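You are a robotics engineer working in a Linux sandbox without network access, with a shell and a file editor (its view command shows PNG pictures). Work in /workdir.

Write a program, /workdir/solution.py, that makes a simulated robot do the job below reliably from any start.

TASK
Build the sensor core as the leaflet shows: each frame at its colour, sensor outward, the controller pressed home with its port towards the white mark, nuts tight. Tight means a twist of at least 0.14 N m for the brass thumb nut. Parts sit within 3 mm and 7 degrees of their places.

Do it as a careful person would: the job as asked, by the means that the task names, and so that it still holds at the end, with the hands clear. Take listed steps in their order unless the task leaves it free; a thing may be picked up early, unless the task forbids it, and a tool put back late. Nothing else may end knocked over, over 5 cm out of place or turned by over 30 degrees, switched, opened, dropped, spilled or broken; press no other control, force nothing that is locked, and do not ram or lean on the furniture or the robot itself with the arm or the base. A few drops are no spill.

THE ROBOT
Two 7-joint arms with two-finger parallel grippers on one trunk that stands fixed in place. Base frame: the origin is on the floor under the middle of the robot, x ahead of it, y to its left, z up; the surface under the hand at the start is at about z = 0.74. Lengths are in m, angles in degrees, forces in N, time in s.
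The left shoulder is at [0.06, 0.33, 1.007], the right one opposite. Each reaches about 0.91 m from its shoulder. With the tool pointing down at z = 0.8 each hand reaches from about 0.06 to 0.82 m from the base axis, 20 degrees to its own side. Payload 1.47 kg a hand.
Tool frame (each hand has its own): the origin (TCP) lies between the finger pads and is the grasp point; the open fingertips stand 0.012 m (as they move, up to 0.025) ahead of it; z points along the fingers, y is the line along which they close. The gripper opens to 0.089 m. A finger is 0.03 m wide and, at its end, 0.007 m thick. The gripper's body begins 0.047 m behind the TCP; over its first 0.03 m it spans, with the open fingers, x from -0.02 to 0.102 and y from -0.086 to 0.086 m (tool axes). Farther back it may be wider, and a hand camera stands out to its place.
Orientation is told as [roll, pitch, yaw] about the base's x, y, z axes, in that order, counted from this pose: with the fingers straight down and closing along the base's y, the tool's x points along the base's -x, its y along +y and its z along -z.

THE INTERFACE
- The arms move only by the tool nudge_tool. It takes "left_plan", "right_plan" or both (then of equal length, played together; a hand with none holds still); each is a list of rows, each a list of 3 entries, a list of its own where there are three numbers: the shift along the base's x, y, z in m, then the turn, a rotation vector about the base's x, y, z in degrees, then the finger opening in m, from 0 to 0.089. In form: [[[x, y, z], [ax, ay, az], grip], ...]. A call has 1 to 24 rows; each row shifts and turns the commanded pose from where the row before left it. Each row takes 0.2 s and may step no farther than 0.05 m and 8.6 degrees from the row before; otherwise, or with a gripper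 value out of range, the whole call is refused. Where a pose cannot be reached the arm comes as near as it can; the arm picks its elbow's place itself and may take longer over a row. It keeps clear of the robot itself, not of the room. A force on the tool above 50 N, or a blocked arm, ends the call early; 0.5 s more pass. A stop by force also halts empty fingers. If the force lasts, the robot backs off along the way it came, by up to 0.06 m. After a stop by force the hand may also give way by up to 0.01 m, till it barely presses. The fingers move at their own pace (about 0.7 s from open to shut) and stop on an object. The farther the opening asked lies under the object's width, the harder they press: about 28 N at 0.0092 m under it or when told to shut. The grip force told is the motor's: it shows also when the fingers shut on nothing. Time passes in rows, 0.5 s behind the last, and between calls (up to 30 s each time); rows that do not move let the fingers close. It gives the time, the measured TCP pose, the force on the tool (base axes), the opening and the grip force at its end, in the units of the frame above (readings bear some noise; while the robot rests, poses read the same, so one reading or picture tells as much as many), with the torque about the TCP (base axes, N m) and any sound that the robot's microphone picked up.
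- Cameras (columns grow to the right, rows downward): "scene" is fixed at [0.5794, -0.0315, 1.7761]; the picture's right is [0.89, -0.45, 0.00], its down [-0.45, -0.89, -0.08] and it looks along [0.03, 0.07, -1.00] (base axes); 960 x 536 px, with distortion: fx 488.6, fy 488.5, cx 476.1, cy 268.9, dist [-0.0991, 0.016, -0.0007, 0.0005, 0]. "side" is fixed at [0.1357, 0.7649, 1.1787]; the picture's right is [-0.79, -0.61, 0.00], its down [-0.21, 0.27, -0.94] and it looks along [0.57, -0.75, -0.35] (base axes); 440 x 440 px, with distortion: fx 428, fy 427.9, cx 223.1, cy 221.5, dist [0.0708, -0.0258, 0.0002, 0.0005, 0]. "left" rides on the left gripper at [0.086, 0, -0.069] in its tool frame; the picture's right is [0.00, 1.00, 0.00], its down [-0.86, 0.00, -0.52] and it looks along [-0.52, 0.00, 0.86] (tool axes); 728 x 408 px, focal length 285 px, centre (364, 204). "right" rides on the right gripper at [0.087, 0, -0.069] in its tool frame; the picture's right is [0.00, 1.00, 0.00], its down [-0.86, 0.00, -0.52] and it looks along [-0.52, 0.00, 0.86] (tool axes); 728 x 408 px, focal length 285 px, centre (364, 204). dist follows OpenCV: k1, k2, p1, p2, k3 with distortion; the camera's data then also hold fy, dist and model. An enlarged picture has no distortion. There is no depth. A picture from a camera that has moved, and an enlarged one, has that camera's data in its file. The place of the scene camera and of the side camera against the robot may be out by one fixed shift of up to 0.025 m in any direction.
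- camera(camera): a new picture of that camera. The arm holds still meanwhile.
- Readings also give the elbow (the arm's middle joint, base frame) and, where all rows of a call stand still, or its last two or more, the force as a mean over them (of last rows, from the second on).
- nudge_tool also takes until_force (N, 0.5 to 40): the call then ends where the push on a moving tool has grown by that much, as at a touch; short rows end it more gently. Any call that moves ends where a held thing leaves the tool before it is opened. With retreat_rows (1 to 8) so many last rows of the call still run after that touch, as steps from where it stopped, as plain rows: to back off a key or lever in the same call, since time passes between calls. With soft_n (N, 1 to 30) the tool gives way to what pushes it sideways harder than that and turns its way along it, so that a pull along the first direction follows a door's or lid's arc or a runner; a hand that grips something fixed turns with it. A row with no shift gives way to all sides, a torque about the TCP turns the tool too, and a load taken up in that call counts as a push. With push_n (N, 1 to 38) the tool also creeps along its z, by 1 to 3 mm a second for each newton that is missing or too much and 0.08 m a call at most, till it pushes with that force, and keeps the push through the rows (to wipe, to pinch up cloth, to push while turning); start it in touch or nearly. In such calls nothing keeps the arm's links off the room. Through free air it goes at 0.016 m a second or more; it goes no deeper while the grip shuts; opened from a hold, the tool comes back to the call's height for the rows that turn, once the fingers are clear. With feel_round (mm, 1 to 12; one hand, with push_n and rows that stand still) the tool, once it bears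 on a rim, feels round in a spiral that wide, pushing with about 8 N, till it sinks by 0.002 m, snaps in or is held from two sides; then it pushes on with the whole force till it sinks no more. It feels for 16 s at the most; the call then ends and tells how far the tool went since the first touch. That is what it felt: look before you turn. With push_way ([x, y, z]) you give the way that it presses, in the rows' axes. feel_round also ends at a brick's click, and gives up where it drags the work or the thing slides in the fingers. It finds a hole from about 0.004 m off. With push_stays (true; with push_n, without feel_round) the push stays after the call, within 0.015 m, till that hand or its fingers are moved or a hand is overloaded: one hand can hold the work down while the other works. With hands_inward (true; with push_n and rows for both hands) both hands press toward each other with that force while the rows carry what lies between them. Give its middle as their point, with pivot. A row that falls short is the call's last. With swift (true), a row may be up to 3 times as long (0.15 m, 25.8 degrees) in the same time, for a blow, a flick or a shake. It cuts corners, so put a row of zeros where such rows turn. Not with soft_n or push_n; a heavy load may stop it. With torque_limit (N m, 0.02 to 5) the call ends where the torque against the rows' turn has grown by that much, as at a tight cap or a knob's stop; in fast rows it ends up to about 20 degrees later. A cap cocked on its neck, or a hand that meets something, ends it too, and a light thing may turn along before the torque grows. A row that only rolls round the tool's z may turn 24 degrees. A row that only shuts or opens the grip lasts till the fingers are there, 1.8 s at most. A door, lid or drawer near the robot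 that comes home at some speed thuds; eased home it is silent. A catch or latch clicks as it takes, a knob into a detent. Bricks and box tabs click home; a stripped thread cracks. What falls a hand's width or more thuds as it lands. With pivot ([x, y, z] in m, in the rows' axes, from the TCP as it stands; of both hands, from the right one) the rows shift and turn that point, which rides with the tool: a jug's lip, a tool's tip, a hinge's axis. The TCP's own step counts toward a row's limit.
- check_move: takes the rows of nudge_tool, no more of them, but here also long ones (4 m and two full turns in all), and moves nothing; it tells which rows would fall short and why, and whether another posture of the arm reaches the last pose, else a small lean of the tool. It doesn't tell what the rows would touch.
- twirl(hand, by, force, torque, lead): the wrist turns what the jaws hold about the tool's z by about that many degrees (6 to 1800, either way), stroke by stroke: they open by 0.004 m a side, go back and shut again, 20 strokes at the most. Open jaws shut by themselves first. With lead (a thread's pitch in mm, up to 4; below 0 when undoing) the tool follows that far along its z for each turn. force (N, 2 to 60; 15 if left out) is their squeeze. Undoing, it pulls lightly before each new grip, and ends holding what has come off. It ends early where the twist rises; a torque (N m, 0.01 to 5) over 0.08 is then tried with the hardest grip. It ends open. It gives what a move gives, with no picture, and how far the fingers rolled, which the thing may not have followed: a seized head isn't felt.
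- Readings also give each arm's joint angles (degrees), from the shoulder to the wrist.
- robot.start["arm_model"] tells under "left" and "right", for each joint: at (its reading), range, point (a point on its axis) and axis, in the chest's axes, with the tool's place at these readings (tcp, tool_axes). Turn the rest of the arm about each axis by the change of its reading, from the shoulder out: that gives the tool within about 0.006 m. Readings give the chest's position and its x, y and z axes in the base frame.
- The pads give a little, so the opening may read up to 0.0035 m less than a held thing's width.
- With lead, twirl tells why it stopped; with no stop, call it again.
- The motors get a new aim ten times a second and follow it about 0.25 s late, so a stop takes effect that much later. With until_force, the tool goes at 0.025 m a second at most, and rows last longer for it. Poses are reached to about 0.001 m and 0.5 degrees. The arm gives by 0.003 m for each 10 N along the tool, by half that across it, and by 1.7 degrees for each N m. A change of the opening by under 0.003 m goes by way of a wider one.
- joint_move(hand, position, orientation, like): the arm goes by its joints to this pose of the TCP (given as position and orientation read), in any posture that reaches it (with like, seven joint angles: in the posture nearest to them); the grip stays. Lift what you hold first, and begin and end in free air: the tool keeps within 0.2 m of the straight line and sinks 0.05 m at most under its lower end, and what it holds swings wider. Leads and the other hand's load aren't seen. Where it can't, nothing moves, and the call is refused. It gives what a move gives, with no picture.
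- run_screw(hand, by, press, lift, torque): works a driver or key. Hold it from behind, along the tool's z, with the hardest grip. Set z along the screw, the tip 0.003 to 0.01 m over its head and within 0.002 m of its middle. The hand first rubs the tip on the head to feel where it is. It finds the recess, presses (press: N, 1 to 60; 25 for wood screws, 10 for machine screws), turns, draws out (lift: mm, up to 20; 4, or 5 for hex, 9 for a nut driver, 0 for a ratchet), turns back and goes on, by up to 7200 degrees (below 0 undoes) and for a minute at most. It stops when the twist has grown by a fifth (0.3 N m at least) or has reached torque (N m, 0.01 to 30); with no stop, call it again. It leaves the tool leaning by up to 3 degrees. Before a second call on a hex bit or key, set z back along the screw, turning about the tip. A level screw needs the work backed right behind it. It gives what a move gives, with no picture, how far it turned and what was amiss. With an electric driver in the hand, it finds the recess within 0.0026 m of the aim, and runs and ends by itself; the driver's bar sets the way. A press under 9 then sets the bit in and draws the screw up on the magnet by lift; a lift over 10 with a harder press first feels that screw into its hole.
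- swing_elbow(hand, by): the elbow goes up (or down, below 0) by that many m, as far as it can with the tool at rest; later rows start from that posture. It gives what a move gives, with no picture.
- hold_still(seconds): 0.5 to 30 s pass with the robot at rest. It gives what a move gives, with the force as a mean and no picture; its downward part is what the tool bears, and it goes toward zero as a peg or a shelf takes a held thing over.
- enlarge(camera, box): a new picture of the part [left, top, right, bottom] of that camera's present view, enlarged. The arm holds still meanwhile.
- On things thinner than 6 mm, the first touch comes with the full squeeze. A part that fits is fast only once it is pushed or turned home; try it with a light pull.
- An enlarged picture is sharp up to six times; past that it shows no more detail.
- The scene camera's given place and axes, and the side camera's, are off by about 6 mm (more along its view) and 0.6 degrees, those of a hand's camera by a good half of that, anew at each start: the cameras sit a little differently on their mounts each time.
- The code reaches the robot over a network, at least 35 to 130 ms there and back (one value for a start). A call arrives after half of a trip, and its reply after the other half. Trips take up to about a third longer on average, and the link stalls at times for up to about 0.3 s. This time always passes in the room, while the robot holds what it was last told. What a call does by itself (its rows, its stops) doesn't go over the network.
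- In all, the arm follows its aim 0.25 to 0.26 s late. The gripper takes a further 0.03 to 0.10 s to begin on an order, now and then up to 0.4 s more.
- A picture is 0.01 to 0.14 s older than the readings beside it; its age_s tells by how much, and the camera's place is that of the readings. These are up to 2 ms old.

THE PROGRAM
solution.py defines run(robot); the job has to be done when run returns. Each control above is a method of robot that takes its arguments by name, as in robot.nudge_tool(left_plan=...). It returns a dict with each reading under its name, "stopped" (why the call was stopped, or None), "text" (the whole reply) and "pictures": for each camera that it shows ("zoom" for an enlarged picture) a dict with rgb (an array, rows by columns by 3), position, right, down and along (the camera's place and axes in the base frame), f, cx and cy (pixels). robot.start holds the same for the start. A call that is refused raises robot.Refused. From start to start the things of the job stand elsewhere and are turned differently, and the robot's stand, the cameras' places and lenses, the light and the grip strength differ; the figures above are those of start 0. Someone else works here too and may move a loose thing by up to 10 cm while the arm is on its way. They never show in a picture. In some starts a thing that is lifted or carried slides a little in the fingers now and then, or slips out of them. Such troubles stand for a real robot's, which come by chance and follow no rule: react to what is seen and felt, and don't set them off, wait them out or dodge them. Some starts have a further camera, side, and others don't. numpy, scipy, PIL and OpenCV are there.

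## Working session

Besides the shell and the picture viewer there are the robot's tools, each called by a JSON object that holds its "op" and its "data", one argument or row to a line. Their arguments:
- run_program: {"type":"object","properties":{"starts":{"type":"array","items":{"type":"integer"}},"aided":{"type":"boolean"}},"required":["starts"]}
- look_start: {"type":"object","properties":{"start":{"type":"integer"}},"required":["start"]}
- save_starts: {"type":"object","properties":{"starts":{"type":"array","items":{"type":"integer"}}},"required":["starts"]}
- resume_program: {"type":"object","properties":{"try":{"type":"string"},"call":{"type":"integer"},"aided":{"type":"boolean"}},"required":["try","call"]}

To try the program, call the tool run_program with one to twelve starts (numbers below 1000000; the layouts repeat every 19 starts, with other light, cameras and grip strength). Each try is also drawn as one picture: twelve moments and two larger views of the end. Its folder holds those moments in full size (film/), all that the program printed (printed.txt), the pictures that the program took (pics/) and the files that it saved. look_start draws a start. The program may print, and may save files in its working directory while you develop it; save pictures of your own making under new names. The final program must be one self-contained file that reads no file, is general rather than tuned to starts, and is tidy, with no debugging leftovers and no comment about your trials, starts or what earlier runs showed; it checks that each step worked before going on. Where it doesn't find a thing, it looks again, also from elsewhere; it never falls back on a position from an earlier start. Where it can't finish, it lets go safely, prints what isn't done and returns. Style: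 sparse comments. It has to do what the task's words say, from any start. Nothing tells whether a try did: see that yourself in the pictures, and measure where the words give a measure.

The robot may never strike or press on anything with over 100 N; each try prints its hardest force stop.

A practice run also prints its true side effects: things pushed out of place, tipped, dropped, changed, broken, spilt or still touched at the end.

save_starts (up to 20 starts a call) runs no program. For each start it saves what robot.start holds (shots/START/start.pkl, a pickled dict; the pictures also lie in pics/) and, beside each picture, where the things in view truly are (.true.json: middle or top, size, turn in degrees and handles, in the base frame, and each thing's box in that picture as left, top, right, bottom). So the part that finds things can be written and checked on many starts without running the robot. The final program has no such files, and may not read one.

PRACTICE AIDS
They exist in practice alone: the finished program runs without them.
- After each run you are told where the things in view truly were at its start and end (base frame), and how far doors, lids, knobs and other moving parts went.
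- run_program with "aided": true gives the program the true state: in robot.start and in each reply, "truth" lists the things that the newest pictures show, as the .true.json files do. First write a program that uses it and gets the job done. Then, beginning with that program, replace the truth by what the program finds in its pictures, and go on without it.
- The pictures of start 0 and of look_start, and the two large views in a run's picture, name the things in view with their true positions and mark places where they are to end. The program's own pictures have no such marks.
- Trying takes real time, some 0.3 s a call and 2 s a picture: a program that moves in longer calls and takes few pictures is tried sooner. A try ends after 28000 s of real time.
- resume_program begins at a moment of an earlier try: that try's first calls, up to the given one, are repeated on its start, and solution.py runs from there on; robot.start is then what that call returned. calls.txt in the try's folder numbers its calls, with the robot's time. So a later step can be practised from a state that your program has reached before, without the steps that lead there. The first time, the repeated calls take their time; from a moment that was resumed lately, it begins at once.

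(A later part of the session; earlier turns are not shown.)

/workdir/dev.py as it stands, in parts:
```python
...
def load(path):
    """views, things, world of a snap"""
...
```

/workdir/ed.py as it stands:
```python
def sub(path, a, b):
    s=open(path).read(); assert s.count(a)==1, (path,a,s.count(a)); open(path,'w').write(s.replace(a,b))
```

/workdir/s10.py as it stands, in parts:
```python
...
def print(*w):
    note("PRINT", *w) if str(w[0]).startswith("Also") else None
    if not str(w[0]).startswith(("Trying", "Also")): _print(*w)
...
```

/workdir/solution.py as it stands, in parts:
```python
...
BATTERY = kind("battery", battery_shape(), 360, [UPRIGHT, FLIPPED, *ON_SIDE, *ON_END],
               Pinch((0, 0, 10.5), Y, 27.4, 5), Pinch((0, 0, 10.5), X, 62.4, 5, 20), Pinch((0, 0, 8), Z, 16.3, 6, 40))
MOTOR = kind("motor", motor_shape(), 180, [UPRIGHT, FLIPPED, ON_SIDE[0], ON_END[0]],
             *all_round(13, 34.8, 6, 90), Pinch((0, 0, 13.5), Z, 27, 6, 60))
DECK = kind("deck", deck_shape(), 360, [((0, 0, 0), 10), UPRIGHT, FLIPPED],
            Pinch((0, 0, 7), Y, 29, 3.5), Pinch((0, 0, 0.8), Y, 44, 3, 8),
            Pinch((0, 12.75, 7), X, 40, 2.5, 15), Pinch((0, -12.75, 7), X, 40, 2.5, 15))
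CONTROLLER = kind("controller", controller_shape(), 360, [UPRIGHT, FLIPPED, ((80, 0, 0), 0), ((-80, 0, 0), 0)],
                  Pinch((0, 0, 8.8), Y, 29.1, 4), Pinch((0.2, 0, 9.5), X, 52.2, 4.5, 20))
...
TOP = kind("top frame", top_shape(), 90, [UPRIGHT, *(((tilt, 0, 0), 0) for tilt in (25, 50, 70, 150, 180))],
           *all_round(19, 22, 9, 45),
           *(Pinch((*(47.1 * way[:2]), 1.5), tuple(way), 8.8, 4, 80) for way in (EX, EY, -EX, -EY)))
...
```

```bash
cd /workdir; cat t67.py t68.py zp.py; ls runs/045_start79 runs/045_start79/pics | head -150 | tr '\n' ' '; grep -n -E "camera|enlarge" runs/045_start79/calls.txt | wc -l; sed -n 150,330p src/h_build.py | grep -v '#dbg'
```

```text
import cv2,glob,numpy as np,re,json,sys
run=sys.argv[1];extra=eval(sys.argv[2]) if len(sys.argv)>2 else {}
ims=[];ends=[]
for d in sorted(glob.glob(f'/workdir/runs/{run}_start*'),key=lambda d:int(d.split('start')[1])):
    s=int(d.split('start')[1])
    ps=sorted(glob.glob(d+'/pics/*_zoom.png'),key=lambda p:int(re.findall(r'(\d+)_zoom',p)[0]))
    sc=[json.load(open(p[:-3]+'json'))['position'][2]>1.5 for p in ps]
    firsts=[i for i in range(len(ps)) if sc[i] and (i==0 or not sc[i-1])]
    i=firsts[5+extra.get(s,0)]
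    im=cv2.imread(ps[i-1]);h,w=im.shape[:2]
    im=im[int(h*.15):int(h*.8),w//2-int(h*.42):w//2+int(h*.42)][::-1,::-1]
    im=cv2.resize((255*(im/255.)**.7).astype(np.uint8),(340,262),interpolation=cv2.INTER_AREA);cv2.putText(im,str(s),(4,18),0,.6,(0,0,255),2);ims.append(im)
    print(s,len(firsts),ps[i-1].split('/')[-1],end='; ')
while len(ims)%4: ims.append(ims[0]*0)
cv2.imwrite('/workdir/v/a.jpg',np.vstack([np.hstack(ims[i:i+4]) for i in range(0,len(ims),4)]),[1,92])
import cv2,glob,numpy as np,re,sys
ims=[]
for d in sorted(glob.glob(f'/workdir/runs/{sys.argv[1]}_start*'),key=lambda d:int(d.split('start')[1])):
    ps=sorted(glob.glob(d+'/pics/*_zoom.png'),key=lambda p:int(re.findall(r'(\d+)_zoom',p)[0]))
    im=cv2.imread(ps[-1]);h,w=im.shape[:2]
    im=im[:int(h*.9),w//2-int(h*.55):w//2+int(h*.55)][::-1,::-1]
    im=cv2.resize((255*(im/255.)**.75).astype(np.uint8),(325,266),interpolation=cv2.INTER_AREA);cv2.putText(im,d.split('start')[1],(4,18),0,.6,(0,0,255),2);ims.append(im)
while len(ims)%4: ims.append(ims[0]*0)
cv2.imwrite('/workdir/v/b.jpg',np.vstack([np.hstack(ims[i:i+4]) for i in range(0,len(ims),4)]),[1,92])
import cv2,numpy as np,sys
d,h=sys.argv[1],int(sys.argv[2]);ims=[]
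for n in sys.argv[3:]:
    im=cv2.imread(f'/workdir/runs/{d}/pics/{n}_zoom.png')
    im=cv2.resize((255*(im/255.)**.75).astype(np.uint8),(int(h*1.78),h),interpolation=cv2.INTER_AREA);cv2.putText(im,n,(4,18),0,.6,(0,0,255),2);ims.append(im)
c=1400//ims[0].shape[1]
while len(ims)%c: ims.append(ims[0]*0)
cv2.imwrite('/workdir/v/a.jpg',np.vstack([np.hstack(ims[i:i+c]) for i in range(0,len(ims),c)]),[1,92])
runs/045_start79: calls.txt film film.png pics printed.txt solution.py  runs/045_start79/pics: 000_left.json 000_left.png 000_right.json 000_right.png 000_scene.json 000_scene.png 000_side.json 000_side.png 003_zoom.json 003_zoom.png 004_zoom.json 004_zoom.png 005_zoom.json 005_zoom.png 006_zoom.json 006_zoom.png 007_zoom.json 007_zoom.png 008_zoom.json 008_zoom.png 012_zoom.json 012_zoom.png 015_zoom.json 015_zoom.png 019_zoom.json 019_zoom.png 022_zoom.json 022_zoom.png 026_zoom.json 026_zoom.png 029_zoom.json 029_zoom.png 033_zoom.json 033_zoom.png 037_zoom.json 037_zoom.png 040_zoom.json 040_zoom.png 046_zoom.json 046_zoom.png 050_zoom.json 050_zoom.png 053_zoom.json 053_zoom.png 057_zoom.json 057_zoom.png 060_zoom.json 060_zoom.png 064_zoom.json 064_zoom.png 067_zoom.json 067_zoom.png 071_zoom.json 071_zoom.png 072_zoom.json 072_zoom.png 073_zoom.json 073_zoom.png 074_zoom.json 074_zoom.png 075_zoom.json 075_zoom.png 076_zoom.json 076_zoom.png 081_zoom.json 081_zoom.png 085_zoom.json 085_zoom.png 091_zoom.json 091_zoom.png 1005_zoom.json 1005_zoom.png 1007_zoom.json 1007_zoom.png 1008_zoom.json 1008_zoom.png 1009_zoom.json 1009_zoom.png 1010_zoom.json 1010_zoom.png 1011_zoom.json 1011_zoom.png 1012_zoom.json 1012_zoom.png 1016_zoom.json 1016_zoom.png 1019_zoom.json 1019_zoom.png 1022_zoom.json 1022_zoom.png 1026_zoom.json 1026_zoom.png 1029_zoom.json 1029_zoom.png 1032_zoom.json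 1032_zoom.png 1035_zoom.json 1035_zoom.png 1038_zoom.json 1038_zoom.png 1041_zoom.json 1041_zoom.png 1044_zoom.json 1044_zoom.png 1049_zoom.json 1049_zoom.png 104_zoom.json 104_zoom.png 1055_zoom.json 1055_zoom.png 1057_zoom.json 1057_zoom.png 1058_zoom.json 1058_zoom.png 1059_zoom.json 1059_zoom.png 1060_zoom.json 1060_zoom.png 1061_zoom.json 1061_zoom.png 1062_zoom.json 1062_zoom.png 1065_zoom.json 1065_zoom.png 1068_zoom.json 1068_zoom.png 1071_zoom.json 1071_zoom.png 1078_zoom.json 1078_zoom.png 1081_zoom.json 1081_zoom.png 1084_zoom.json 1084_zoom.png 1086_zoom.json 1086_zoom.png 1087_zoom.json 1087_zoom.png 1088_zoom.json 1088_zoom.png 1089_zoom.json 370
            if norm(shift[:2]) < 0.5 * MM and (push[2] > 2.5 or entry + shift[2] > 0.002):
                return
            arm.steer(0.7 * shift * (1, 1, 0) + EZ * (1.5 * MM if push[2] > 2 else -MM), turn, foot)

    def plug(self, arm, goal, foot, entry, tare):
        """Pushes the controller in till it snaps; begins anew a little to the side if the pins skid."""
        arm.heard = ""
        for count in range(6):
            spot = shifted(goal, 0.5 * MM * np.sqrt(count) * towards(137.5 * count))
            self.peck(arm, spot, foot, entry, tare)
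            for _ in range(25):
                shift, turn = arm.miss(spot, foot)
                push = arm.force - tare
                if entry + shift[2] < 0.002 and (norm(shift[:2]) > 1.2 * MM or push[2] > 15):
                    break
                if push[2] > (14 if "snap" in arm.heard else 19) or shift[2] > 0.001:
                    return
                arm.steer(0.1 * MM * push * (1, 1, 0) - EZ * 0.002, turn, foot)
            arm.steer(EZ * 0.006, STILL, foot, 2)
            self.check_hold(arm)
        raise Trouble("the controller does not go in")

    def press(self, arm, home):
        """Presses the controller home with shut fingers."""
        goals = [tool(apply(home, np.array([-3, 0, 12.7]) * MM) + TIPS, heading(home[:3, 0]) + a) for a in (0, 180)]
        goal = min(goals, key=lambda T: abs(arm.wrist(T) - arm.wrist(arm.T)) + 500 * (not arm.reaches(T)))
        self.bear(arm, goal, 0, 22)
        self.let_up(arm)

    def start_nut(self, arm, goal, foot, entry, tare):
        """Lowers the nut over the rod's tip till it bears on the thread."""
        for _ in range(12):
            shift, turn = arm.miss(goal, foot)
            push = arm.force - tare
            if entry + shift[2] > 0.007:
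                break
            if push[2] > 4:
                return
            arm.steer((0.5 * shift + 0.1 * MM * push) * (1, 1, 0) - EZ * 0.001, turn, foot)
            self.check_hold(arm)
        raise Trouble("the nut missed its rod")

    def spin_down(self, arm, place):
        """Runs the nut down its rod; tells whether it has come to bear."""
        for _ in range(4):
            why = arm.call("twirl", hand=arm.name, by=900, force=15, lead=1, torque=0.06)["stopped"]
            arm.aim = arm.T
            arm.fingers(0.034)
            if why:
                break
            arm.settle(tool(place, split(arm.T)[1]))
        self.withdraw(arm, 0.034)
        return bool(why) and "nothing" not in why

    def wring(self, arm, torque):
        """Rolls the hand clockwise; tells whether the twist rose that far."""
        why = arm.play([[STILL.tolist(), (3 * arm.aim[:3, 2]).tolist(), arm.grip]] * 20, torque_limit=torque)
        return "torque" in (why or "")

    def tighten(self, arm, step):
        """Screws down the nut in the fingers; since they slip on its rim, they finish by pressing on its face."""
        nut, arm.load = arm.load, None
        nut.T = self.home(step)
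        rim, face = (nut.T[:3, 3] + EZ * height for height in (arm.held[2, 3] + MM, 12.8 * MM + TIPS[2]))
        yaw = heading(rim - arm.shoulder) + 210
        self.core.measured = False
        if not self.spin_down(arm, rim):
            raise Trouble("the nut does not run down its rod")
        self.travel(arm, tool(rim, yaw))
        arm.settle(tool(rim, yaw))
        arm.fingers(0)
        tight = arm.holds and self.wring(arm, TWISTS[1])
        self.withdraw(arm, 0.034)
        for torque in TWISTS:
            self.bear(arm, tool(face, yaw), 0.004, 28)
            tight |= self.wring(arm, torque)
            self.let_up(arm)
            if tight:
                return
        raise Trouble("the nut is not tight")

    def insert(self, arm, step, seat):
        thing, entry = arm.load, step.entry * MM
        goal = self.home(step, seat) @ inv(arm.held)
        foot = apply(arm.held, (0, -0.03, 0) if thing.kind in FRAMES.values() else STILL)
        arm.steer(*arm.miss(lifted(goal, entry + 0.003), foot), foot, 4, until_force=6)
        arm.settle(lifted(goal, entry + 0.002), foot)
        self.check_hold(arm)
        tare = arm.force
        if thing.kind is CONTROLLER:
            self.plug(arm, goal, foot, entry, tare)
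        elif thing.kind is NUT:
            self.start_nut(arm, self.feel_in(arm, goal, foot, entry, 0.0032), foot, entry, tare)
            return self.tighten(arm, step)
        else:
            self.slide_home(arm, self.feel_in(arm, goal, foot, entry, min(0.003, entry - 0.0022)), foot, tare)
        self.release(arm)

    def confirm(self, arm, thing, step, high=1.8):
        """The views which show that the thing is in its place; it looks from other sides before it says no."""
        shape = thing.kind.shape
        for wrists in (None, ((60, 45), (170, 140, 300))):
            views = self.views(arm, thing) if wrists is None else [
                self.look(arm, thing.middle, side, 0.26, 35, around(self.core.corners, 0.015)) for side in wrists]
            self.measure_core(views)
            hiders = self.near(thing.middle, 0.15, thing)
            home = min((self.home(step, seat) for seat in step.seats()), key=lambda T: norm((T - thing.T)[:3, :3]))
            (_, raised), = sweep(shape, [home], views, np.outer(np.arange(30) * MM, EZ), MM, hiders, 1)
            fits = (fit(shape, P, views, (1.5, 1.5, 2, 2, 2, 2), hiders=hiders) for P in (home, raised, thing.T))
            score, T = max(fits, key=FIRST)
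            if score > 0.3:
                thing.T = T
                if self.sits(thing, step, high):
                    return views
        raise Trouble(f"the {thing.kind.name} is not in its place")

    def audit(self, arm, views):
        """Takes a part off the list of those done if it has been dislodged since."""
        for step, thing in list(self.done.items()):
            hiders = self.near(thing.middle, 0.15, thing)
            plain = sum(len(view.outline(*thing.body, hiders)[0]) for view in views) > 60
            if plain and fit(thing.kind.shape, thing.T, views, (1,) * 6, hiders=hiders)[0] < 0.27:
                try:
                    self.confirm(arm, thing, step)
                except Trouble as trouble:
                    print(f"Going back: {trouble}.")
                    thing.seated, thing.fallen = False, True
                    del self.done[step]

    def begun(self, thing, step):
        """Whether a part that no hand holds is on its way into its place already."""
        if thing.kind is not NUT:
            return self.sits(thing, step, step.entry if thing.kind is CONTROLLER else 1.8)
        off = apply(inv(self.home(step)), thing.T[:3, 3])
        return norm(off[:2]) < 0.006 and -0.003 < off[2] < step.entry * MM and thing.T[2, 2] > 0.95

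    def fetch(self, step):
        """Finds the part and lifts it, unless it is begun already; the hand for it, and the part."""
        thing = self.find(step.kind)
        begun = self.begun(thing, step)
        if begun and thing.kind is not NUT:
            return self.nearest(thing.middle), thing
        if begun:
            thing.T = lifted(self.home(step), thing.T[2, 3] - self.home(step)[2, 3])
        grasp = self.choose(thing, step, detours=not begun)
        self.pick(thing, grasp)
        if begun:
            self.tighten(grasp.arm, step)
        else:
            self.lift(grasp.arm)
        return grasp.arm, thing

    def attempt(self, step):
        """One go at a part, from wherever it now is; tells whether it is in."""
        arm = next((arm for arm in self.arms if arm.load), None)
        if not self.core.measured:
            eye = self.other(arm) if arm else self.nearest(self.core.middle)
            self.find_core(eye)
            self.park(eye)
        arm, thing = (arm, arm.load) if arm else self.fetch(step)
        arm.heard = ""
        if arm.load:
            seat = self.bring(arm, step)
            if seat is None:
                self.regrip(arm, step)
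                return False
            self.insert(arm, step, seat)
        if thing.kind is CONTROLLER:
            self.confirm(arm, thing, step, step.entry + 1)
            if "snap" not in arm.heard or not self.sits(thing, step, 0.8):
                self.press(arm, self.home(step))
        views = self.confirm(arm, thing, step)
        thing.seated, thing.fallen = True, False
```

View /workdir/runs/045_start79/film.png

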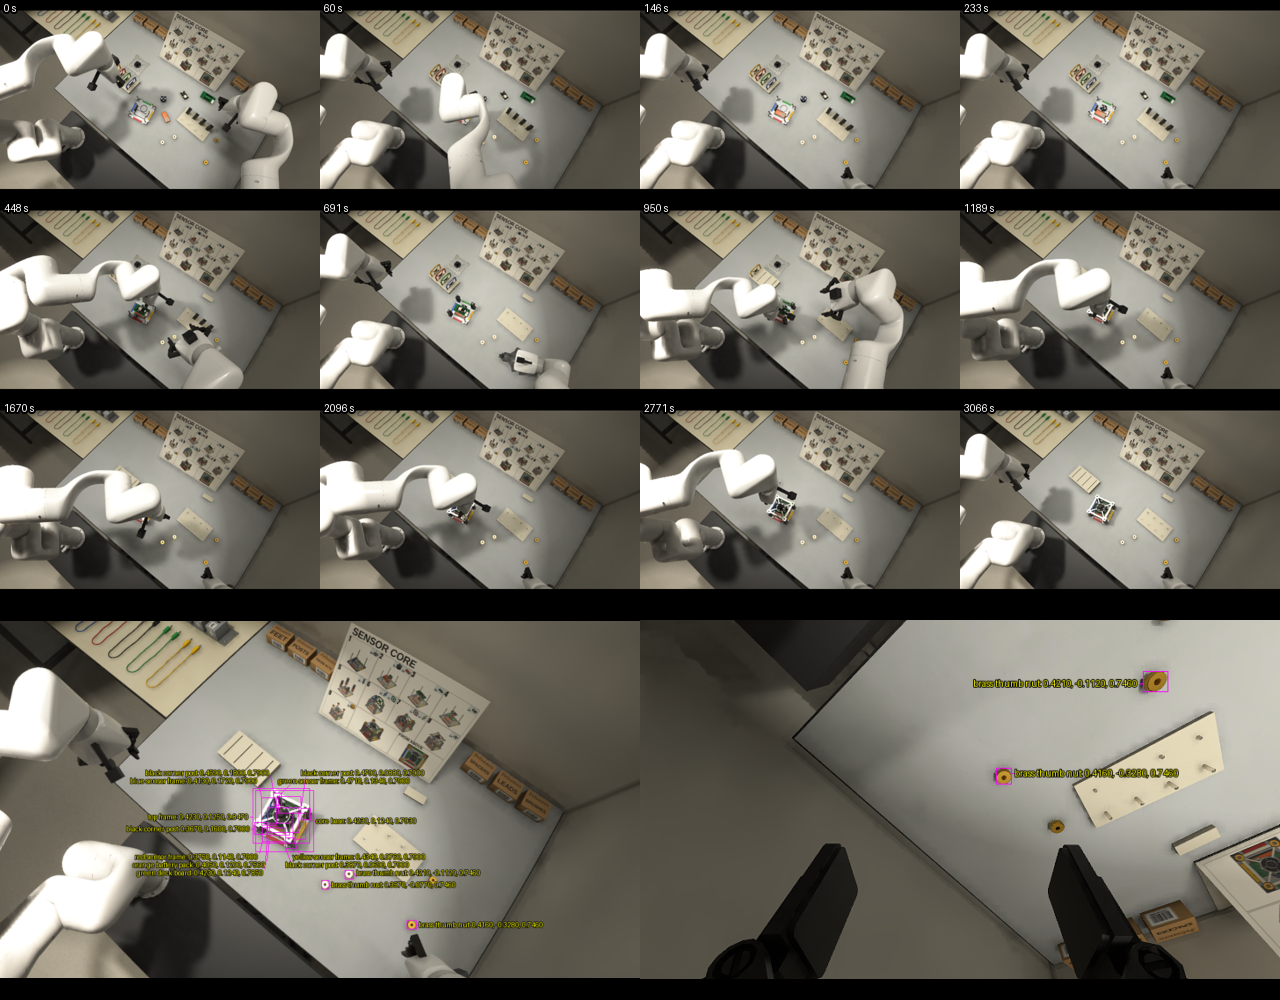

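```bash
cd /workdir && sed -n 330,420p src/h_build.py | grep -v '#dbg'; grep -E "enlarge|camera" runs/045_start79/calls.txt | awk '$1+0>880 && $1+0<1010' | cut -c1-70; python3 t68.py 045; sed -n '/^STEPS/,/^$/p' src/*.py
```

```text
        thing.seated, thing.fallen = True, False
        self.audit(arm, views)
        self.done[step] = thing
        return True

    def free(self, arm, lay_down):
        """Gets a hand clear of the work; it lets go of what does not come free."""
        arm.aim = arm.T
        if arm.load:
            try:
                self.check_hold(arm)
                self.lift(arm)
                self.rise(arm)
                return lay_down(arm.load) and self.set_down(arm)
            except Trouble as trouble:
                print(f"Also, {trouble}.")
            if arm.load and arm.load.corners[:, 2].min() > self.ceiling() - 0.01:
                return
        if not arm.parked:
            arm.load = None
            self.withdraw(arm, max(arm.grip, arm.gap + RELEASE * (not arm.grip)))
            self.park(arm)

    def recover(self, lay_down):
        for arm in sorted(self.arms, key=lambda arm: arm.load is not None):
            try:
                self.free(arm, lay_down)
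            except Trouble as trouble:
                print(f"Also, {trouble}.")

    def persist(self, action, *arguments, tries=4):
        """Repeats an action till it goes through; a part is gripped anew after every second failure."""
        self.tried, self.missed = [], []
        for count in range(tries):
            for arm in self.arms if count % 8 == 0 else ():
                arm.balked = []
            try:
                if action(*arguments) is not False:
                    return
            except Trouble as trouble:
                print(f"Trying again: {trouble}.")
                self.recover(lambda thing: thing is self.core
                             or count % 2 and (count > 5 or thing.kind not in FRAMES.values()))
        raise Lost("trying again did not help")

    def prepare(self):
        self.persist(self.survey)
        seen, arm = self.core.T, self.nearest(self.core.middle)
        self.persist(self.calibrate, arm)
        self.align_scene(seen)
        self.persist(self.sort_frames)
        self.persist(self.place_core, arm)
        self.persist(self.calibrate, self.other(arm))

    def left(self):
        return [step for step in STEPS if step not in self.done]

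    def build(self):
        for _ in range(len(STEPS) + 6):
            for step in self.left()[:1]:
                if not any(thing.fallen for thing in self.things):
                    self.persist(self.remember)
                self.persist(self.attempt, step, tries=24)

    def finish(self):
        """Lays down whatever is still held and takes both hands away."""
        for _ in range(2):
            self.recover(lambda thing: True)


def run(robot):
    builder = Builder(robot)
    try:
        builder.prepare()
        builder.build()
    except (Lost, robot.Refused) as why:
        print(f"Stopped: {why}.")
    try:
        builder.finish()
    except robot.Refused as why:
        print(f"The hands are not parked: {why}.")
    left = ", ".join(step.kind.name for step in builder.left())
    print(f"Not done: {left}." if left else "The sensor core is built.")
881 1096.3 s enlarge
885 1105.7 s enlarge
888 1109.3 s enlarge
890 1113.7 s enlarge
891 1113.7 s enlarge
892 1113.8 s enlarge
893 1113.9 s enlarge
894 1114.0 s enlarge
895 1114.0 s enlarge
898 1117.8 s enlarge
901 1125.9 s enlarge
904 1157.9 s enlarge
907 1190.0 s enlarge
910 1223.4 s enlarge
913 1231.0 s enlarge
919 1269.0 s enlarge
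922 1275.9 s enlarge
925 1278.6 s enlarge
946 1320.0 s enlarge
948 1325.6 s enlarge
949 1325.7 s enlarge
950 1325.8 s enlarge
951 1325.8 s enlarge
952 1325.9 s enlarge
953 1326.0 s enlarge
956 1330.1 s enlarge
959 1337.3 s enlarge
962 1367.0 s enlarge
965 1399.1 s enlarge
968 1406.9 s enlarge
971 1414.6 s enlarge
974 1446.6 s enlarge
977 1453.2 s enlarge
980 1460.8 s enlarge
983 1468.5 s enlarge
987 1503.2 s enlarge
993 1514.4 s enlarge
995 1520.4 s enlarge
996 1520.5 s enlarge
997 1520.6 s enlarge
998 1520.6 s enlarge
999 1520.7 s enlarge
1000 1520.8 s enlarge
1003 1524.5 s enlarge
1006 1532.3 s enlarge
1009 1565.2 s enlarge
STEPS = [
    Step(BATTERY, at(0, -19, FLOOR), 4.1, 20),
    Step(MOTOR, at(0, 19.5, FLOOR - 0.3), 4.4, 20),
    Step(DECK, at(0, 0, SUPPORT), 5.7, 16),
    Step(CONTROLLER, at(0, 0, SUPPORT + 3.9), 6.2, 8),
    *(Step(POSTS, at(x, y, FLOOR), ROD_TIP - FLOOR, 25) for x, y in RODS),
    *(Step(FRAMES[colour], at(yaw=SIDES[colour] + 90) @ at(0, -ROD, FLOOR + 42.2) @ pose(rot(EX * 90)), 71.8, 50)
      for colour in ("blue", "green", "red", "yellow")),
    Step(TOP, at(0, 0, FLOOR + POST), ROD_TIP - FLOOR - POST, 20),
    *(Step(NUT, at(x, y, FLOOR + POST + 3), ROD_TIP - FLOOR - POST - 3, 1) for x, y in RODS),
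]
```

View /workdir/v/b.jpg

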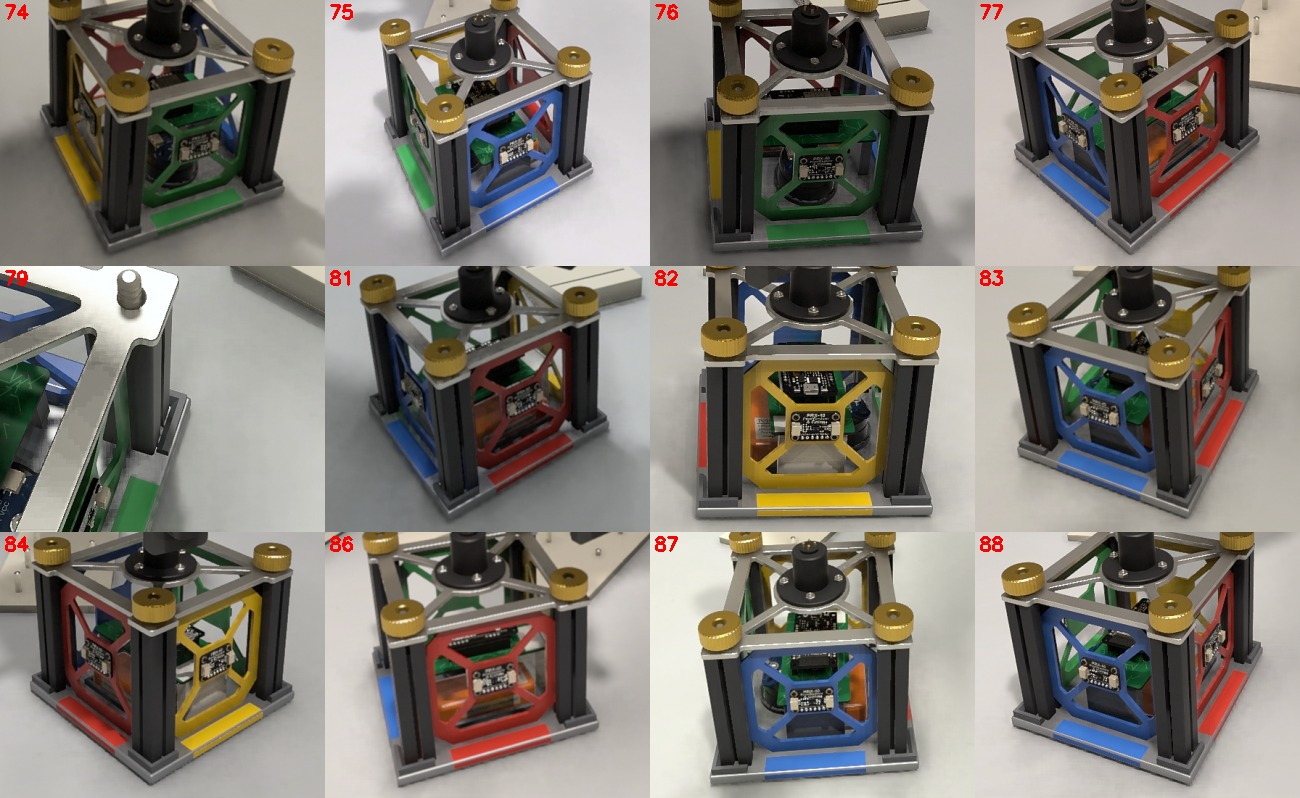

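```bash
cd /workdir; grep -E "enlarge" runs/045_start79/calls.txt | awk '$1+0>820 && $1+0<892' | tr '\n' ';'; P=$(grep -E "enlarge" runs/045_start79/calls.txt | awk '$1+0>820 && $1+0<889 {print $1}' | tail -6); python3 zp.py 045_start79 262 $P
```

```text
822 1024.0 s enlarge;825 1026.2 s enlarge;828 1037.0 s enlarge;829 1037.1 s enlarge;830 1037.1 s enlarge;831 1037.2 s enlarge;832 1037.3 s enlarge;833 1037.3 s enlarge;836 1041.2 s enlarge;839 1045.6 s enlarge;843 1050.8 s enlarge;853 1068.2 s enlarge;856 1074.8 s enlarge;874 1091.0 s enlarge;876 1092.1 s enlarge;878 1094.2 s enlarge;881 1096.3 s enlarge;885 1105.7 s enlarge;888 1109.3 s enlarge;890 1113.7 s enlarge;891 1113.7 s enlarge;[ WARN:0@0.011] global loadsave.cpp:275 findDecoder imread_('/workdir/runs/045_start79/pics/874_zoom.png'): can't open/read file: check file path/integrity
Traceback (most recent call last):
  File "/workdir/zp.py", line 5, in <module>
    im=cv2.resize((255*(im/255.)**.75).astype(np.uint8),(int(h*1.78),h),interpolation=cv2.INTER_AREA);cv2.putText(im,n,(4,18),0,.6,(0,0,255),2);ims.append(im)
                        ~~^~~~~
TypeError: unsupported operand type(s) for /: 'NoneType' and 'float'
```

View /workdir/v/a.jpg

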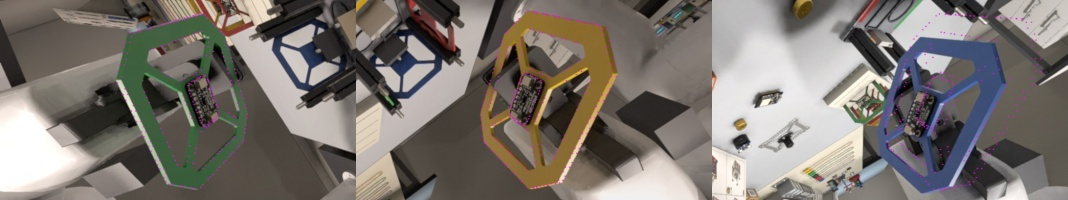

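```bash
cd /workdir && P=$(ls runs/045_start79/pics | grep zoom.png | sed 's/_zoom.png//' | sort -n | awk '$1>815 && $1<892' | tr '\n' ' '); echo $P; Q=$(for p in $P; do python3 -c "import json;print('$p' if json.load(open('runs/045_start79/pics/${p}_zoom.json'))['position'][2]<1.5 else '')"; done | grep . | tr '\n' ' '); echo $Q; set -- $Q; python3 zp.py 045_start79 262 $1 $2 $3 ${@: -6}
```

```text
823 826 829 830 831 832 833 834 837 840 844 854 858 877 880 883 884 885 886 887 888 891
823 826 837 840 844 854 858 877 880 891
```

View /workdir/v/a.jpg

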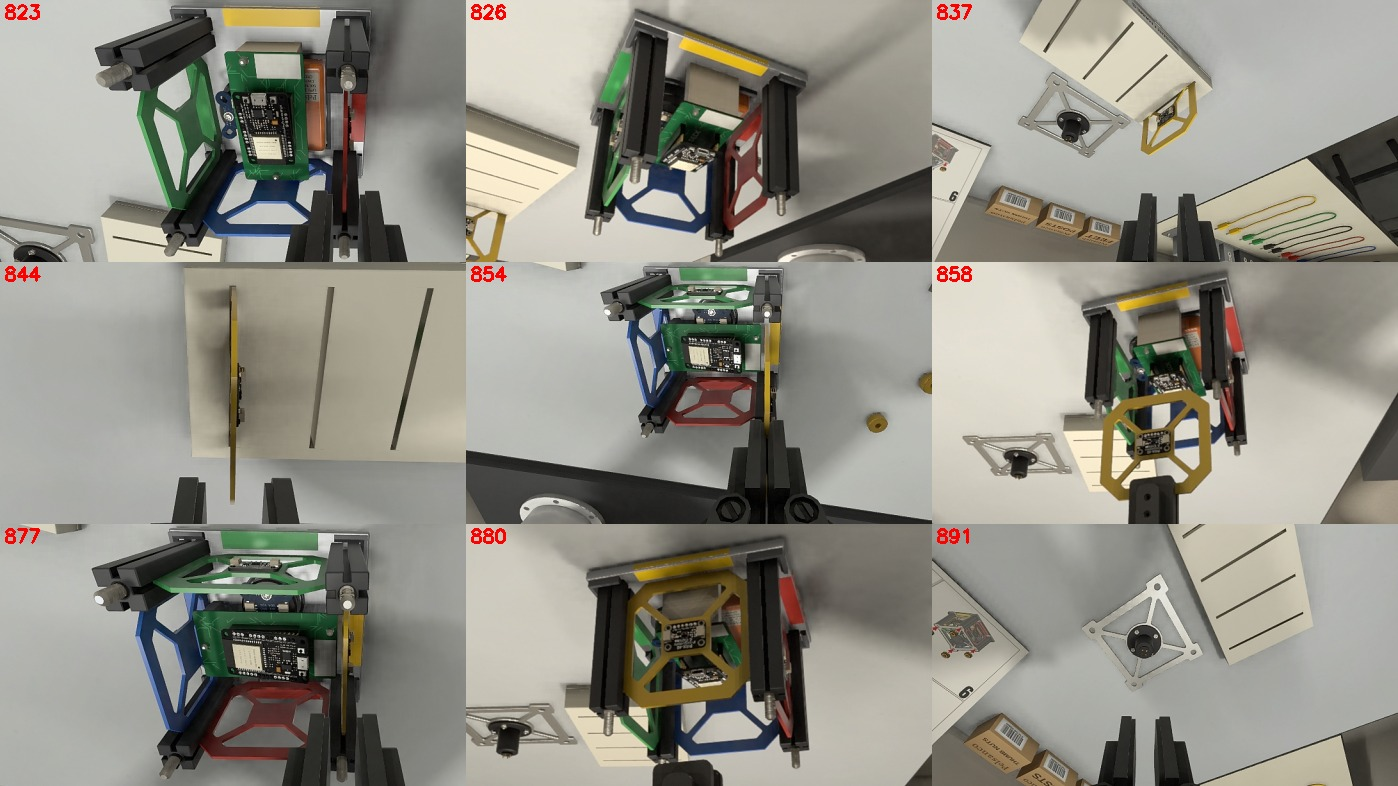

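```bash
cd /workdir && P=$(ls runs/045_start79/pics | grep zoom.png | sed 's/_zoom.png//' | sort -n | awk '$1>915 && $1<965' | tr '\n' ' '); Q=$(for p in $P; do python3 -c "import json;print('$p' if json.load(open('runs/045_start79/pics/${p}_zoom.json'))['position'][2]<1.5 else '')"; done | grep . | head -9| tr '\n' ' '); echo $Q; python3 zp.py 045_start79 262 $Q; for d in runs/045_* runs/042_*; do echo $d $(stat -c %y $d/solution.py $d/pics/000_scene.png $d/film.png | cut -c12-19); done; grep -n "self.things" src/*.py | grep -v dbg | cut -c1-170
```

```text
930 932 934 937 941 944 955 958 961
runs/045_start74 19:05:46 00:00:00 00:00:00
runs/045_start75 19:05:46 00:00:00 00:00:00
runs/045_start76 19:05:46 00:00:00 00:00:00
runs/045_start77 19:06:05 00:00:00 00:00:00
runs/045_start79 19:06:05 00:00:00 00:00:00
runs/045_start81 19:05:32 00:00:00 00:00:00
runs/045_start82 19:05:33 00:00:00 00:00:00
runs/045_start83 19:05:33 00:00:00 00:00:00
runs/045_start84 19:06:06 00:00:00 00:00:00
runs/045_start86 19:05:33 00:00:00 00:00:00
runs/045_start87 19:05:45 00:00:00 00:00:00
runs/045_start88 19:06:03 00:00:00 00:00:00
runs/042_start19 17:42:47 00:00:00 00:00:00
runs/042_start26 17:43:00 00:00:00 00:00:00
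runs/042_start69 17:42:47 00:00:00 00:00:00
runs/042_start70 17:42:36 00:00:00 00:00:00
runs/042_start71 17:42:37 00:00:00 00:00:00
runs/042_start72 17:42:36 00:00:00 00:00:00
runs/042_start73 17:42:47 00:00:00 00:00:00
runs/042_start78 17:42:47 00:00:00 00:00:00
runs/042_start80 17:42:36 00:00:00 00:00:00
runs/042_start85 17:43:00 00:00:00 00:00:00
runs/042_start90 17:43:01 00:00:00 00:00:00
runs/042_start92 17:42:59 00:00:00 00:00:00
src/f_bench.py:38:        self.things, self.phantoms, self.scene_shift = [], [], np.zeros(3)
src/f_bench.py:48:        return [thing for thing in self.things if thing.kind is kind and not thing.seated]
src/f_bench.py:51:        return [thing.body for thing in self.things
src/f_bench.py:57:        for thing in self.things:
src/f_bench.py:66:        return max([TABLE + ROD_TIP * MM, *(t.corners[:, 2].max() for t in self.things if t not in but)]) + 0.022
src/f_bench.py:188:        for other in self.things + self.phantoms:
src/f_bench.py:195:            if other in self.things and not other.measured and other.kind is not STAND and inside[:2].all():
src/f_bench.py:200:        missing = WANTED.get(kind, 4 if kind is POSTS else 1) - sum(thing.kind is kind for thing in self.things)
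src/f_bench.py:205:                self.things.append(thing)
src/f_bench.py:210:        for thing in self.things:
src/f_bench.py:246:               for other in self.things):
src/f_bench.py:248:        others = (other for other in self.things if other not in but and other.kind.pinches and not other.seated
src/f_bench.py:317:                self.things.remove(thing)
src/f_bench.py:327:        for thing in self.things:
src/f_bench.py:336:        for thing in self.things:
src/f_bench.py:389:        self.things += [Thing(POSTS, stand.T @ at(24, y, 8), 0.6) for y in (72, 24, -24, -72)]
src/f_bench.py:391:        self.things += [Thing(kind, T, 0.6) for kind, T in zip(FRAMES.values(), slots)]
src/f_bench.py:399:            for thing in self.things:
src/f_bench.py:403:        right.wall = min(right.wall, *(thing.middle[1] - 0.15 for thing in self.things if thing.score >= 0.6))
src/f_bench.py:407:        frames = [thing for thing in self.things if thing.kind in FRAMES.values()]
src/h_build.py:40:        hiders = self.near(self.core.middle, 0.15, *(thing for thing in self.things if thing.seated))
src/h_build.py:80:        for other in self.things:
src/h_build.py:88:            core = next(thing.T for thing in self.things if thing.kind is DECK) @ inv(STEPS[2].seat)
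src/h_build.py:392:                if not any(thing.fallen for thing in self.things):
```

View /workdir/v/a.jpg

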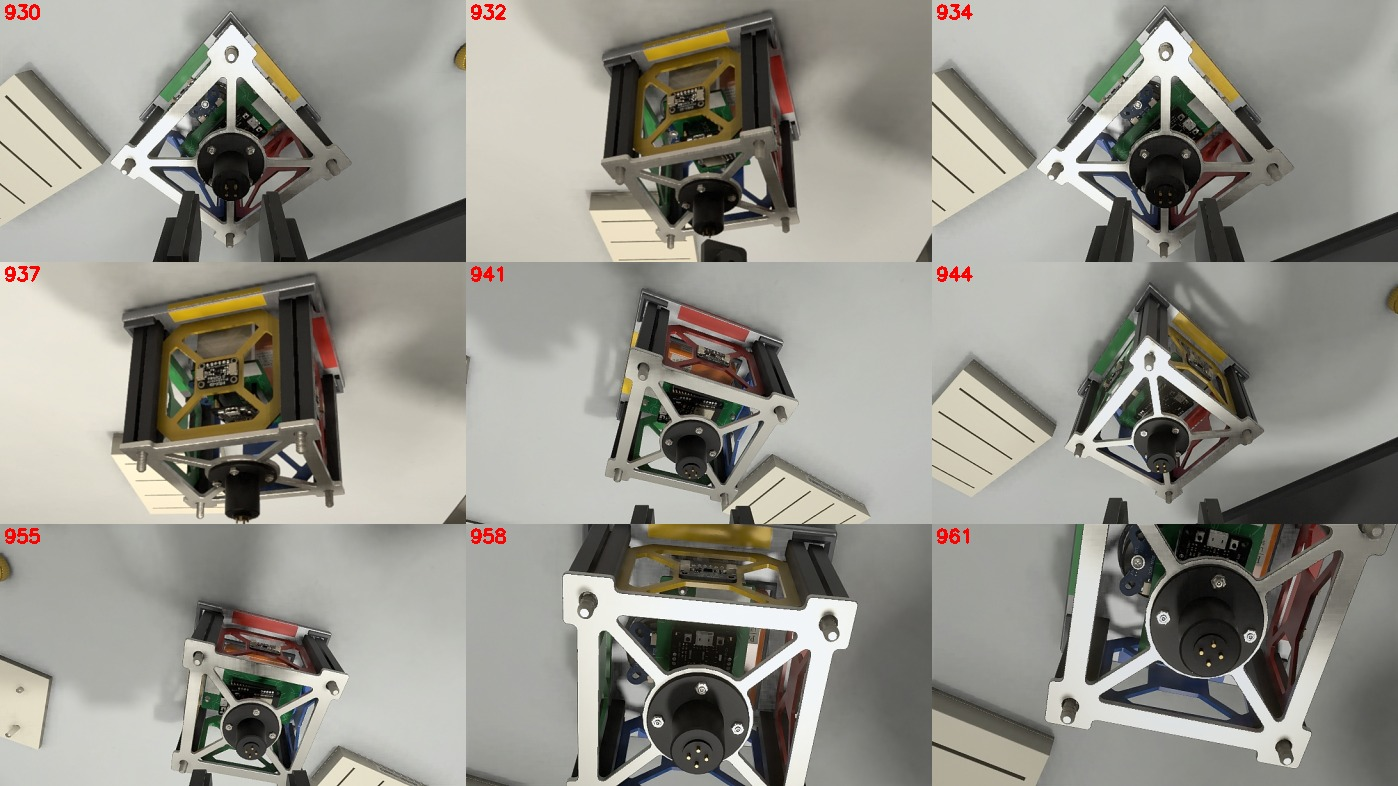

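```bash
cd /workdir && cat > e38.py <<'E'
from ed import sub
sub('src/h_build.py','''        """Takes a part off the list of those done if it has been dislodged since."""
        for step, thing in list(self.done.items()):
''','''        """Takes a part off the list of those done if it has been dislodged since."""
        closed = any(thing.kind is TOP and thing.seated for thing in self.things)
        for step, thing in list(self.done.items()):
            if closed and step.kind in (BATTERY, MOTOR, DECK, CONTROLLER):
                continue  # the top frame shields and hides these
''')
E
python3 e38.py && ./mk final && diff final_045.py solution.py; cp solution.py final_046.py; python3 t67.py 045 "{81:8,83:2,84:1}"
```

```text
unused []
2431a2432
>         closed = any(thing.kind is TOP and thing.seated for thing in self.things)
2432a2434,2435
>             if closed and step.kind in (BATTERY, MOTOR, DECK, CONTROLLER):
>                 continue  # the top frame shields and hides these
74 18 355_zoom.png; 75 18 299_zoom.png; 76 19 351_zoom.png; 77 18 326_zoom.png; 79 26 343_zoom.png; 81 20 907_zoom.png; 82 18 347_zoom.png; 83 20 450_zoom.png; 84 19 408_zoom.png; 86 19 333_zoom.png; 87 18 305_zoom.png; 88 18 350_zoom.png; 
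```

{"op": "run_program", "data": {
  "starts": [79,89,91,93]
}}

```text
start 79: the program ran to its end; ended at 2218 s after 1258 calls; force stops 0; side effects: none; picture: runs/046_start79/film.png
truly, at the start (base frame, m): core base middle [0.423, 0.124, 0.793], turned -79.0 degrees; yellow sensor frame middle [0.512, 0.404, 0.786], turned -2.0 degrees; red sensor frame middle [0.51, 0.36, 0.786], turned -2.0 degrees; green sensor frame middle [0.508, 0.316, 0.786], turned -2.0 degrees; blue sensor frame middle [0.506, 0.272, 0.786], turned -2.0 degrees; black corner post middle [0.581, -0.089, 0.79], turned -93.0 degrees; black corner post middle [0.578, -0.136, 0.79], turned -93.0 degrees; black corner post middle [0.576, -0.184, 0.79], turned -93.0 degrees; black corner post middle [0.574, -0.232, 0.79], turned -93.0 degrees; orange battery pack middle [0.481, -0.004, 0.748], turned -117.0 degrees; drive motor middle [0.557, 0.072, 0.753], turned -57.0 degrees; green deck board middle [0.732, -0.13, 0.755], turned -86.0 degrees; top frame middle [0.64, 0.347, 0.755], turned -91.0 degrees; brass thumb nut middle [0.421, -0.112, 0.746], turned -81.0 degrees; brass thumb nut middle [0.357, -0.077, 0.746], turned 173.0 degrees; brass thumb nut middle [0.416, -0.328, 0.746], turned -73.0 degrees
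truly, at the end (base frame, m): core base middle [0.422, 0.125, 0.793], turned -80.0 degrees; yellow sensor frame middle [0.431, 0.076, 0.79], turned 10.0 degrees; red sensor frame middle [0.374, 0.117, 0.79], turned -79.0 degrees; green sensor frame middle [0.471, 0.134, 0.79], turned 100.0 degrees; blue sensor frame middle [0.413, 0.174, 0.79], turned -170.0 degrees; black corner post middle [0.476, 0.087, 0.79], turned 102.0 degrees; black corner post middle [0.46, 0.18, 0.79], turned -80.0 degrees; black corner post middle [0.368, 0.163, 0.79], turned -79.0 degrees; black corner post middle [0.384, 0.071, 0.79], turned -83.0 degrees; orange battery pack middle [0.404, 0.123, 0.756], turned -80.0 degrees; drive motor middle [0.441, 0.129, 0.761], turned 100.0 degrees; green deck board middle [0.422, 0.125, 0.785], turned -80.0 degrees; top frame middle [0.423, 0.125, 0.847], turned 10.0 degrees; brass thumb nut middle [0.368, 0.163, 0.841], turned 167.0 degrees; brass thumb nut middle [0.384, 0.071, 0.841], turned 156.0 degrees; brass thumb nut middle [0.477, 0.087, 0.841], turned 94.0 degrees
Trying again: the fingers did not close on the battery.
Trying again: the nut slipped out of the fingers.
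Trying again: the fingers did not close on the nut.
Trying again: the fingers did not close on the nut.
The sensor core is built.

start 89: the program ran to its end; ended at 2004 s after 1156 calls; force stops 0; side effects: none; picture: runs/046_start89/film.png
truly, at the start (base frame, m): core base middle [0.497, 0.036, 0.793], turned -132.0 degrees; yellow sensor frame middle [0.497, 0.362, 0.786], turned 6.0 degrees; red sensor frame middle [0.501, 0.318, 0.786], turned 6.0 degrees; green sensor frame middle [0.506, 0.275, 0.786], turned 6.0 degrees; blue sensor frame middle [0.51, 0.231, 0.786], turned 6.0 degrees; black corner post middle [0.579, -0.123, 0.79], turned -86.0 degrees; black corner post middle [0.582, -0.171, 0.79], turned -86.0 degrees; black corner post middle [0.586, -0.219, 0.79], turned -86.0 degrees; black corner post middle [0.59, -0.267, 0.79], turned -86.0 degrees; orange battery pack middle [0.663, -0.34, 0.748], turned -48.0 degrees; drive motor middle [0.708, -0.096, 0.753], turned 21.0 degrees; green deck board middle [0.698, -0.208, 0.755], turned -106.0 degrees; top frame middle [0.64, 0.274, 0.755], turned -85.0 degrees; brass thumb nut middle [0.358, -0.012, 0.746], turned -58.0 degrees; brass thumb nut middle [0.454, -0.151, 0.746], turned 73.0 degrees; brass thumb nut middle [0.545, -0.204, 0.754], turned -73.0 degrees
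truly, at the end (base frame, m): core base middle [0.497, 0.034, 0.793], turned -133.0 degrees; yellow sensor frame middle [0.462, -0.002, 0.79], turned -43.0 degrees; red sensor frame middle [0.461, 0.067, 0.79], turned -134.0 degrees; green sensor frame middle [0.532, 0.0, 0.79], turned 47.0 degrees; blue sensor frame middle [0.53, 0.07, 0.79], turned 137.0 degrees; black corner post middle [0.499, -0.032, 0.79], turned -130.0 degrees; black corner post middle [0.563, 0.036, 0.79], turned -133.0 degrees; black corner post middle [0.494, 0.1, 0.79], turned -38.0 degrees; black corner post middle [0.43, 0.032, 0.79], turned -46.0 degrees; orange battery pack middle [0.483, 0.047, 0.756], turned -133.0 degrees; drive motor middle [0.511, 0.021, 0.761], turned 47.0 degrees; green deck board middle [0.496, 0.034, 0.785], turned -133.0 degrees; top frame middle [0.497, 0.034, 0.847], turned -133.0 degrees; brass thumb nut middle [0.563, 0.036, 0.841], turned -41.0 degrees; brass thumb nut middle [0.43, 0.032, 0.841], turned -71.0 degrees; brass thumb nut middle [0.494, 0.1, 0.841], turned -117.0 degrees
The sensor core is built.

start 91: the program ran to its end; ended at 2172 s after 1215 calls; force stops 0; side effects: none; picture: runs/046_start91/film.png
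truly, at the start (base frame, m): core base middle [0.525, 0.115, 0.793], turned -117.0 degrees; yellow sensor frame middle [0.518, 0.385, 0.786], turned 4.0 degrees; red sensor frame middle [0.521, 0.341, 0.786], turned 4.0 degrees; green sensor frame middle [0.523, 0.297, 0.786], turned 4.0 degrees; blue sensor frame middle [0.526, 0.253, 0.786], turned 4.0 degrees; black corner post middle [0.567, -0.139, 0.79], turned -83.0 degrees; black corner post middle [0.572, -0.187, 0.79], turned -83.0 degrees; black corner post middle [0.578, -0.234, 0.79], turned -83.0 degrees; black corner post middle [0.584, -0.282, 0.79], turned -83.0 degrees; orange battery pack middle [0.344, -0.035, 0.748], turned 4.0 degrees; drive motor middle [0.657, 0.198, 0.753], turned 63.0 degrees; green deck board middle [0.664, -0.164, 0.755], turned -74.0 degrees; top frame middle [0.675, 0.442, 0.755], turned -38.0 degrees; brass thumb nut middle [0.393, 0.086, 0.746], turned -115.0 degrees; brass thumb nut middle [0.516, -0.009, 0.746], turned -112.0 degrees; brass thumb nut middle [0.586, -0.038, 0.746], turned 14.0 degrees
truly, at the end (base frame, m): core base middle [0.509, 0.082, 0.793], turned -88.0 degrees; yellow sensor frame middle [0.51, 0.033, 0.79], turned 2.0 degrees; red sensor frame middle [0.46, 0.08, 0.79], turned -89.0 degrees; green sensor frame middle [0.558, 0.084, 0.79], turned 92.0 degrees; blue sensor frame middle [0.507, 0.131, 0.79], turned -178.0 degrees; black corner post middle [0.558, 0.037, 0.79], turned 1.0 degrees; black corner post middle [0.555, 0.13, 0.79], turned 91.0 degrees; black corner post middle [0.46, 0.127, 0.79], turned 93.0 degrees; black corner post middle [0.464, 0.034, 0.79], turned 93.0 degrees; orange battery pack middle [0.49, 0.081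, 0.756], turned -88.0 degrees; drive motor middle [0.528, 0.082, 0.761], turned 91.0 degrees; green deck board middle [0.509, 0.082, 0.785], turned -88.0 degrees; top frame middle [0.509, 0.082, 0.847], turned 2.0 degrees; brass thumb nut middle [0.558, 0.036, 0.841], turned 8.0 degrees; brass thumb nut middle [0.461, 0.127, 0.841], turned -95.0 degrees; brass thumb nut middle [0.464, 0.033, 0.841], turned 119.0 degrees
Trying again: the fingers did not close on the nut.
The sensor core is built.

start 93: the program ran to its end; ended at 2303 s after 1326 calls; force stops 0; side effects: none; picture: runs/046_start93/film.png
truly, at the start (base frame, m): core base middle [0.511, 0.117, 0.793], turned -147.0 degrees; yellow sensor frame middle [0.535, 0.368, 0.786], turned 0.0 degrees; red sensor frame middle [0.535, 0.324, 0.786], turned 0.0 degrees; green sensor frame middle [0.535, 0.28, 0.786], turned 0.0 degrees; blue sensor frame middle [0.535, 0.236, 0.786], turned 0.0 degrees; black corner post middle [0.57, -0.089, 0.79], turned -92.0 degrees; black corner post middle [0.569, -0.137, 0.79], turned -92.0 degrees; black corner post middle [0.567, -0.185, 0.79], turned -92.0 degrees; black corner post middle [0.566, -0.233, 0.79], turned -92.0 degrees; orange battery pack middle [0.708, -0.058, 0.748], turned 90.0 degrees; drive motor middle [0.462, 0.431, 0.753], turned -114.0 degrees; green deck board middle [0.682, -0.166, 0.755], turned -116.0 degrees; top frame middle [0.664, 0.359, 0.755], turned -86.0 degrees; brass thumb nut middle [0.538, 0.0, 0.746], turned 62.0 degrees; brass thumb nut middle [0.379, -0.044, 0.746], turned -124.0 degrees; brass thumb nut middle [0.387, -0.147, 0.746], turned -129.0 degrees
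truly, at the end (base frame, m): core base middle [0.489, 0.097, 0.793], turned -166.0 degrees; yellow sensor frame middle [0.441, 0.084, 0.79], turned -76.0 degrees; red sensor frame middle [0.477, 0.145, 0.79], turned -166.0 degrees; green sensor frame middle [0.501, 0.049, 0.79], turned 14.0 degrees; blue sensor frame middle [0.536, 0.109, 0.79], turned 104.0 degrees; black corner post middle [0.455, 0.04, 0.79], turned -167.0 degrees; black corner post middle [0.546, 0.063, 0.79], turned -165.0 degrees; black corner post middle [0.523, 0.154, 0.79], turned -164.0 degrees; black corner post middle [0.432, 0.131, 0.79], turned -77.0 degrees; orange battery pack middle [0.484, 0.115, 0.756], turned -166.0 degrees; drive motor middle [0.494, 0.078, 0.761], turned -164.0 degrees; green deck board middle [0.489, 0.097, 0.785], turned -166.0 degrees; top frame middle [0.489, 0.096, 0.847], turned 104.0 degrees; brass thumb nut middle [0.523, 0.154, 0.841], turned 98.0 degrees; brass thumb nut middle [0.546, 0.063, 0.841], turned 146.0 degrees; brass thumb nut middle [0.432, 0.131, 0.841], turned -49.0 degrees
Trying again: the battery does not go in.
Trying again: the nut slipped out of the fingers.
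The sensor core is built.
```

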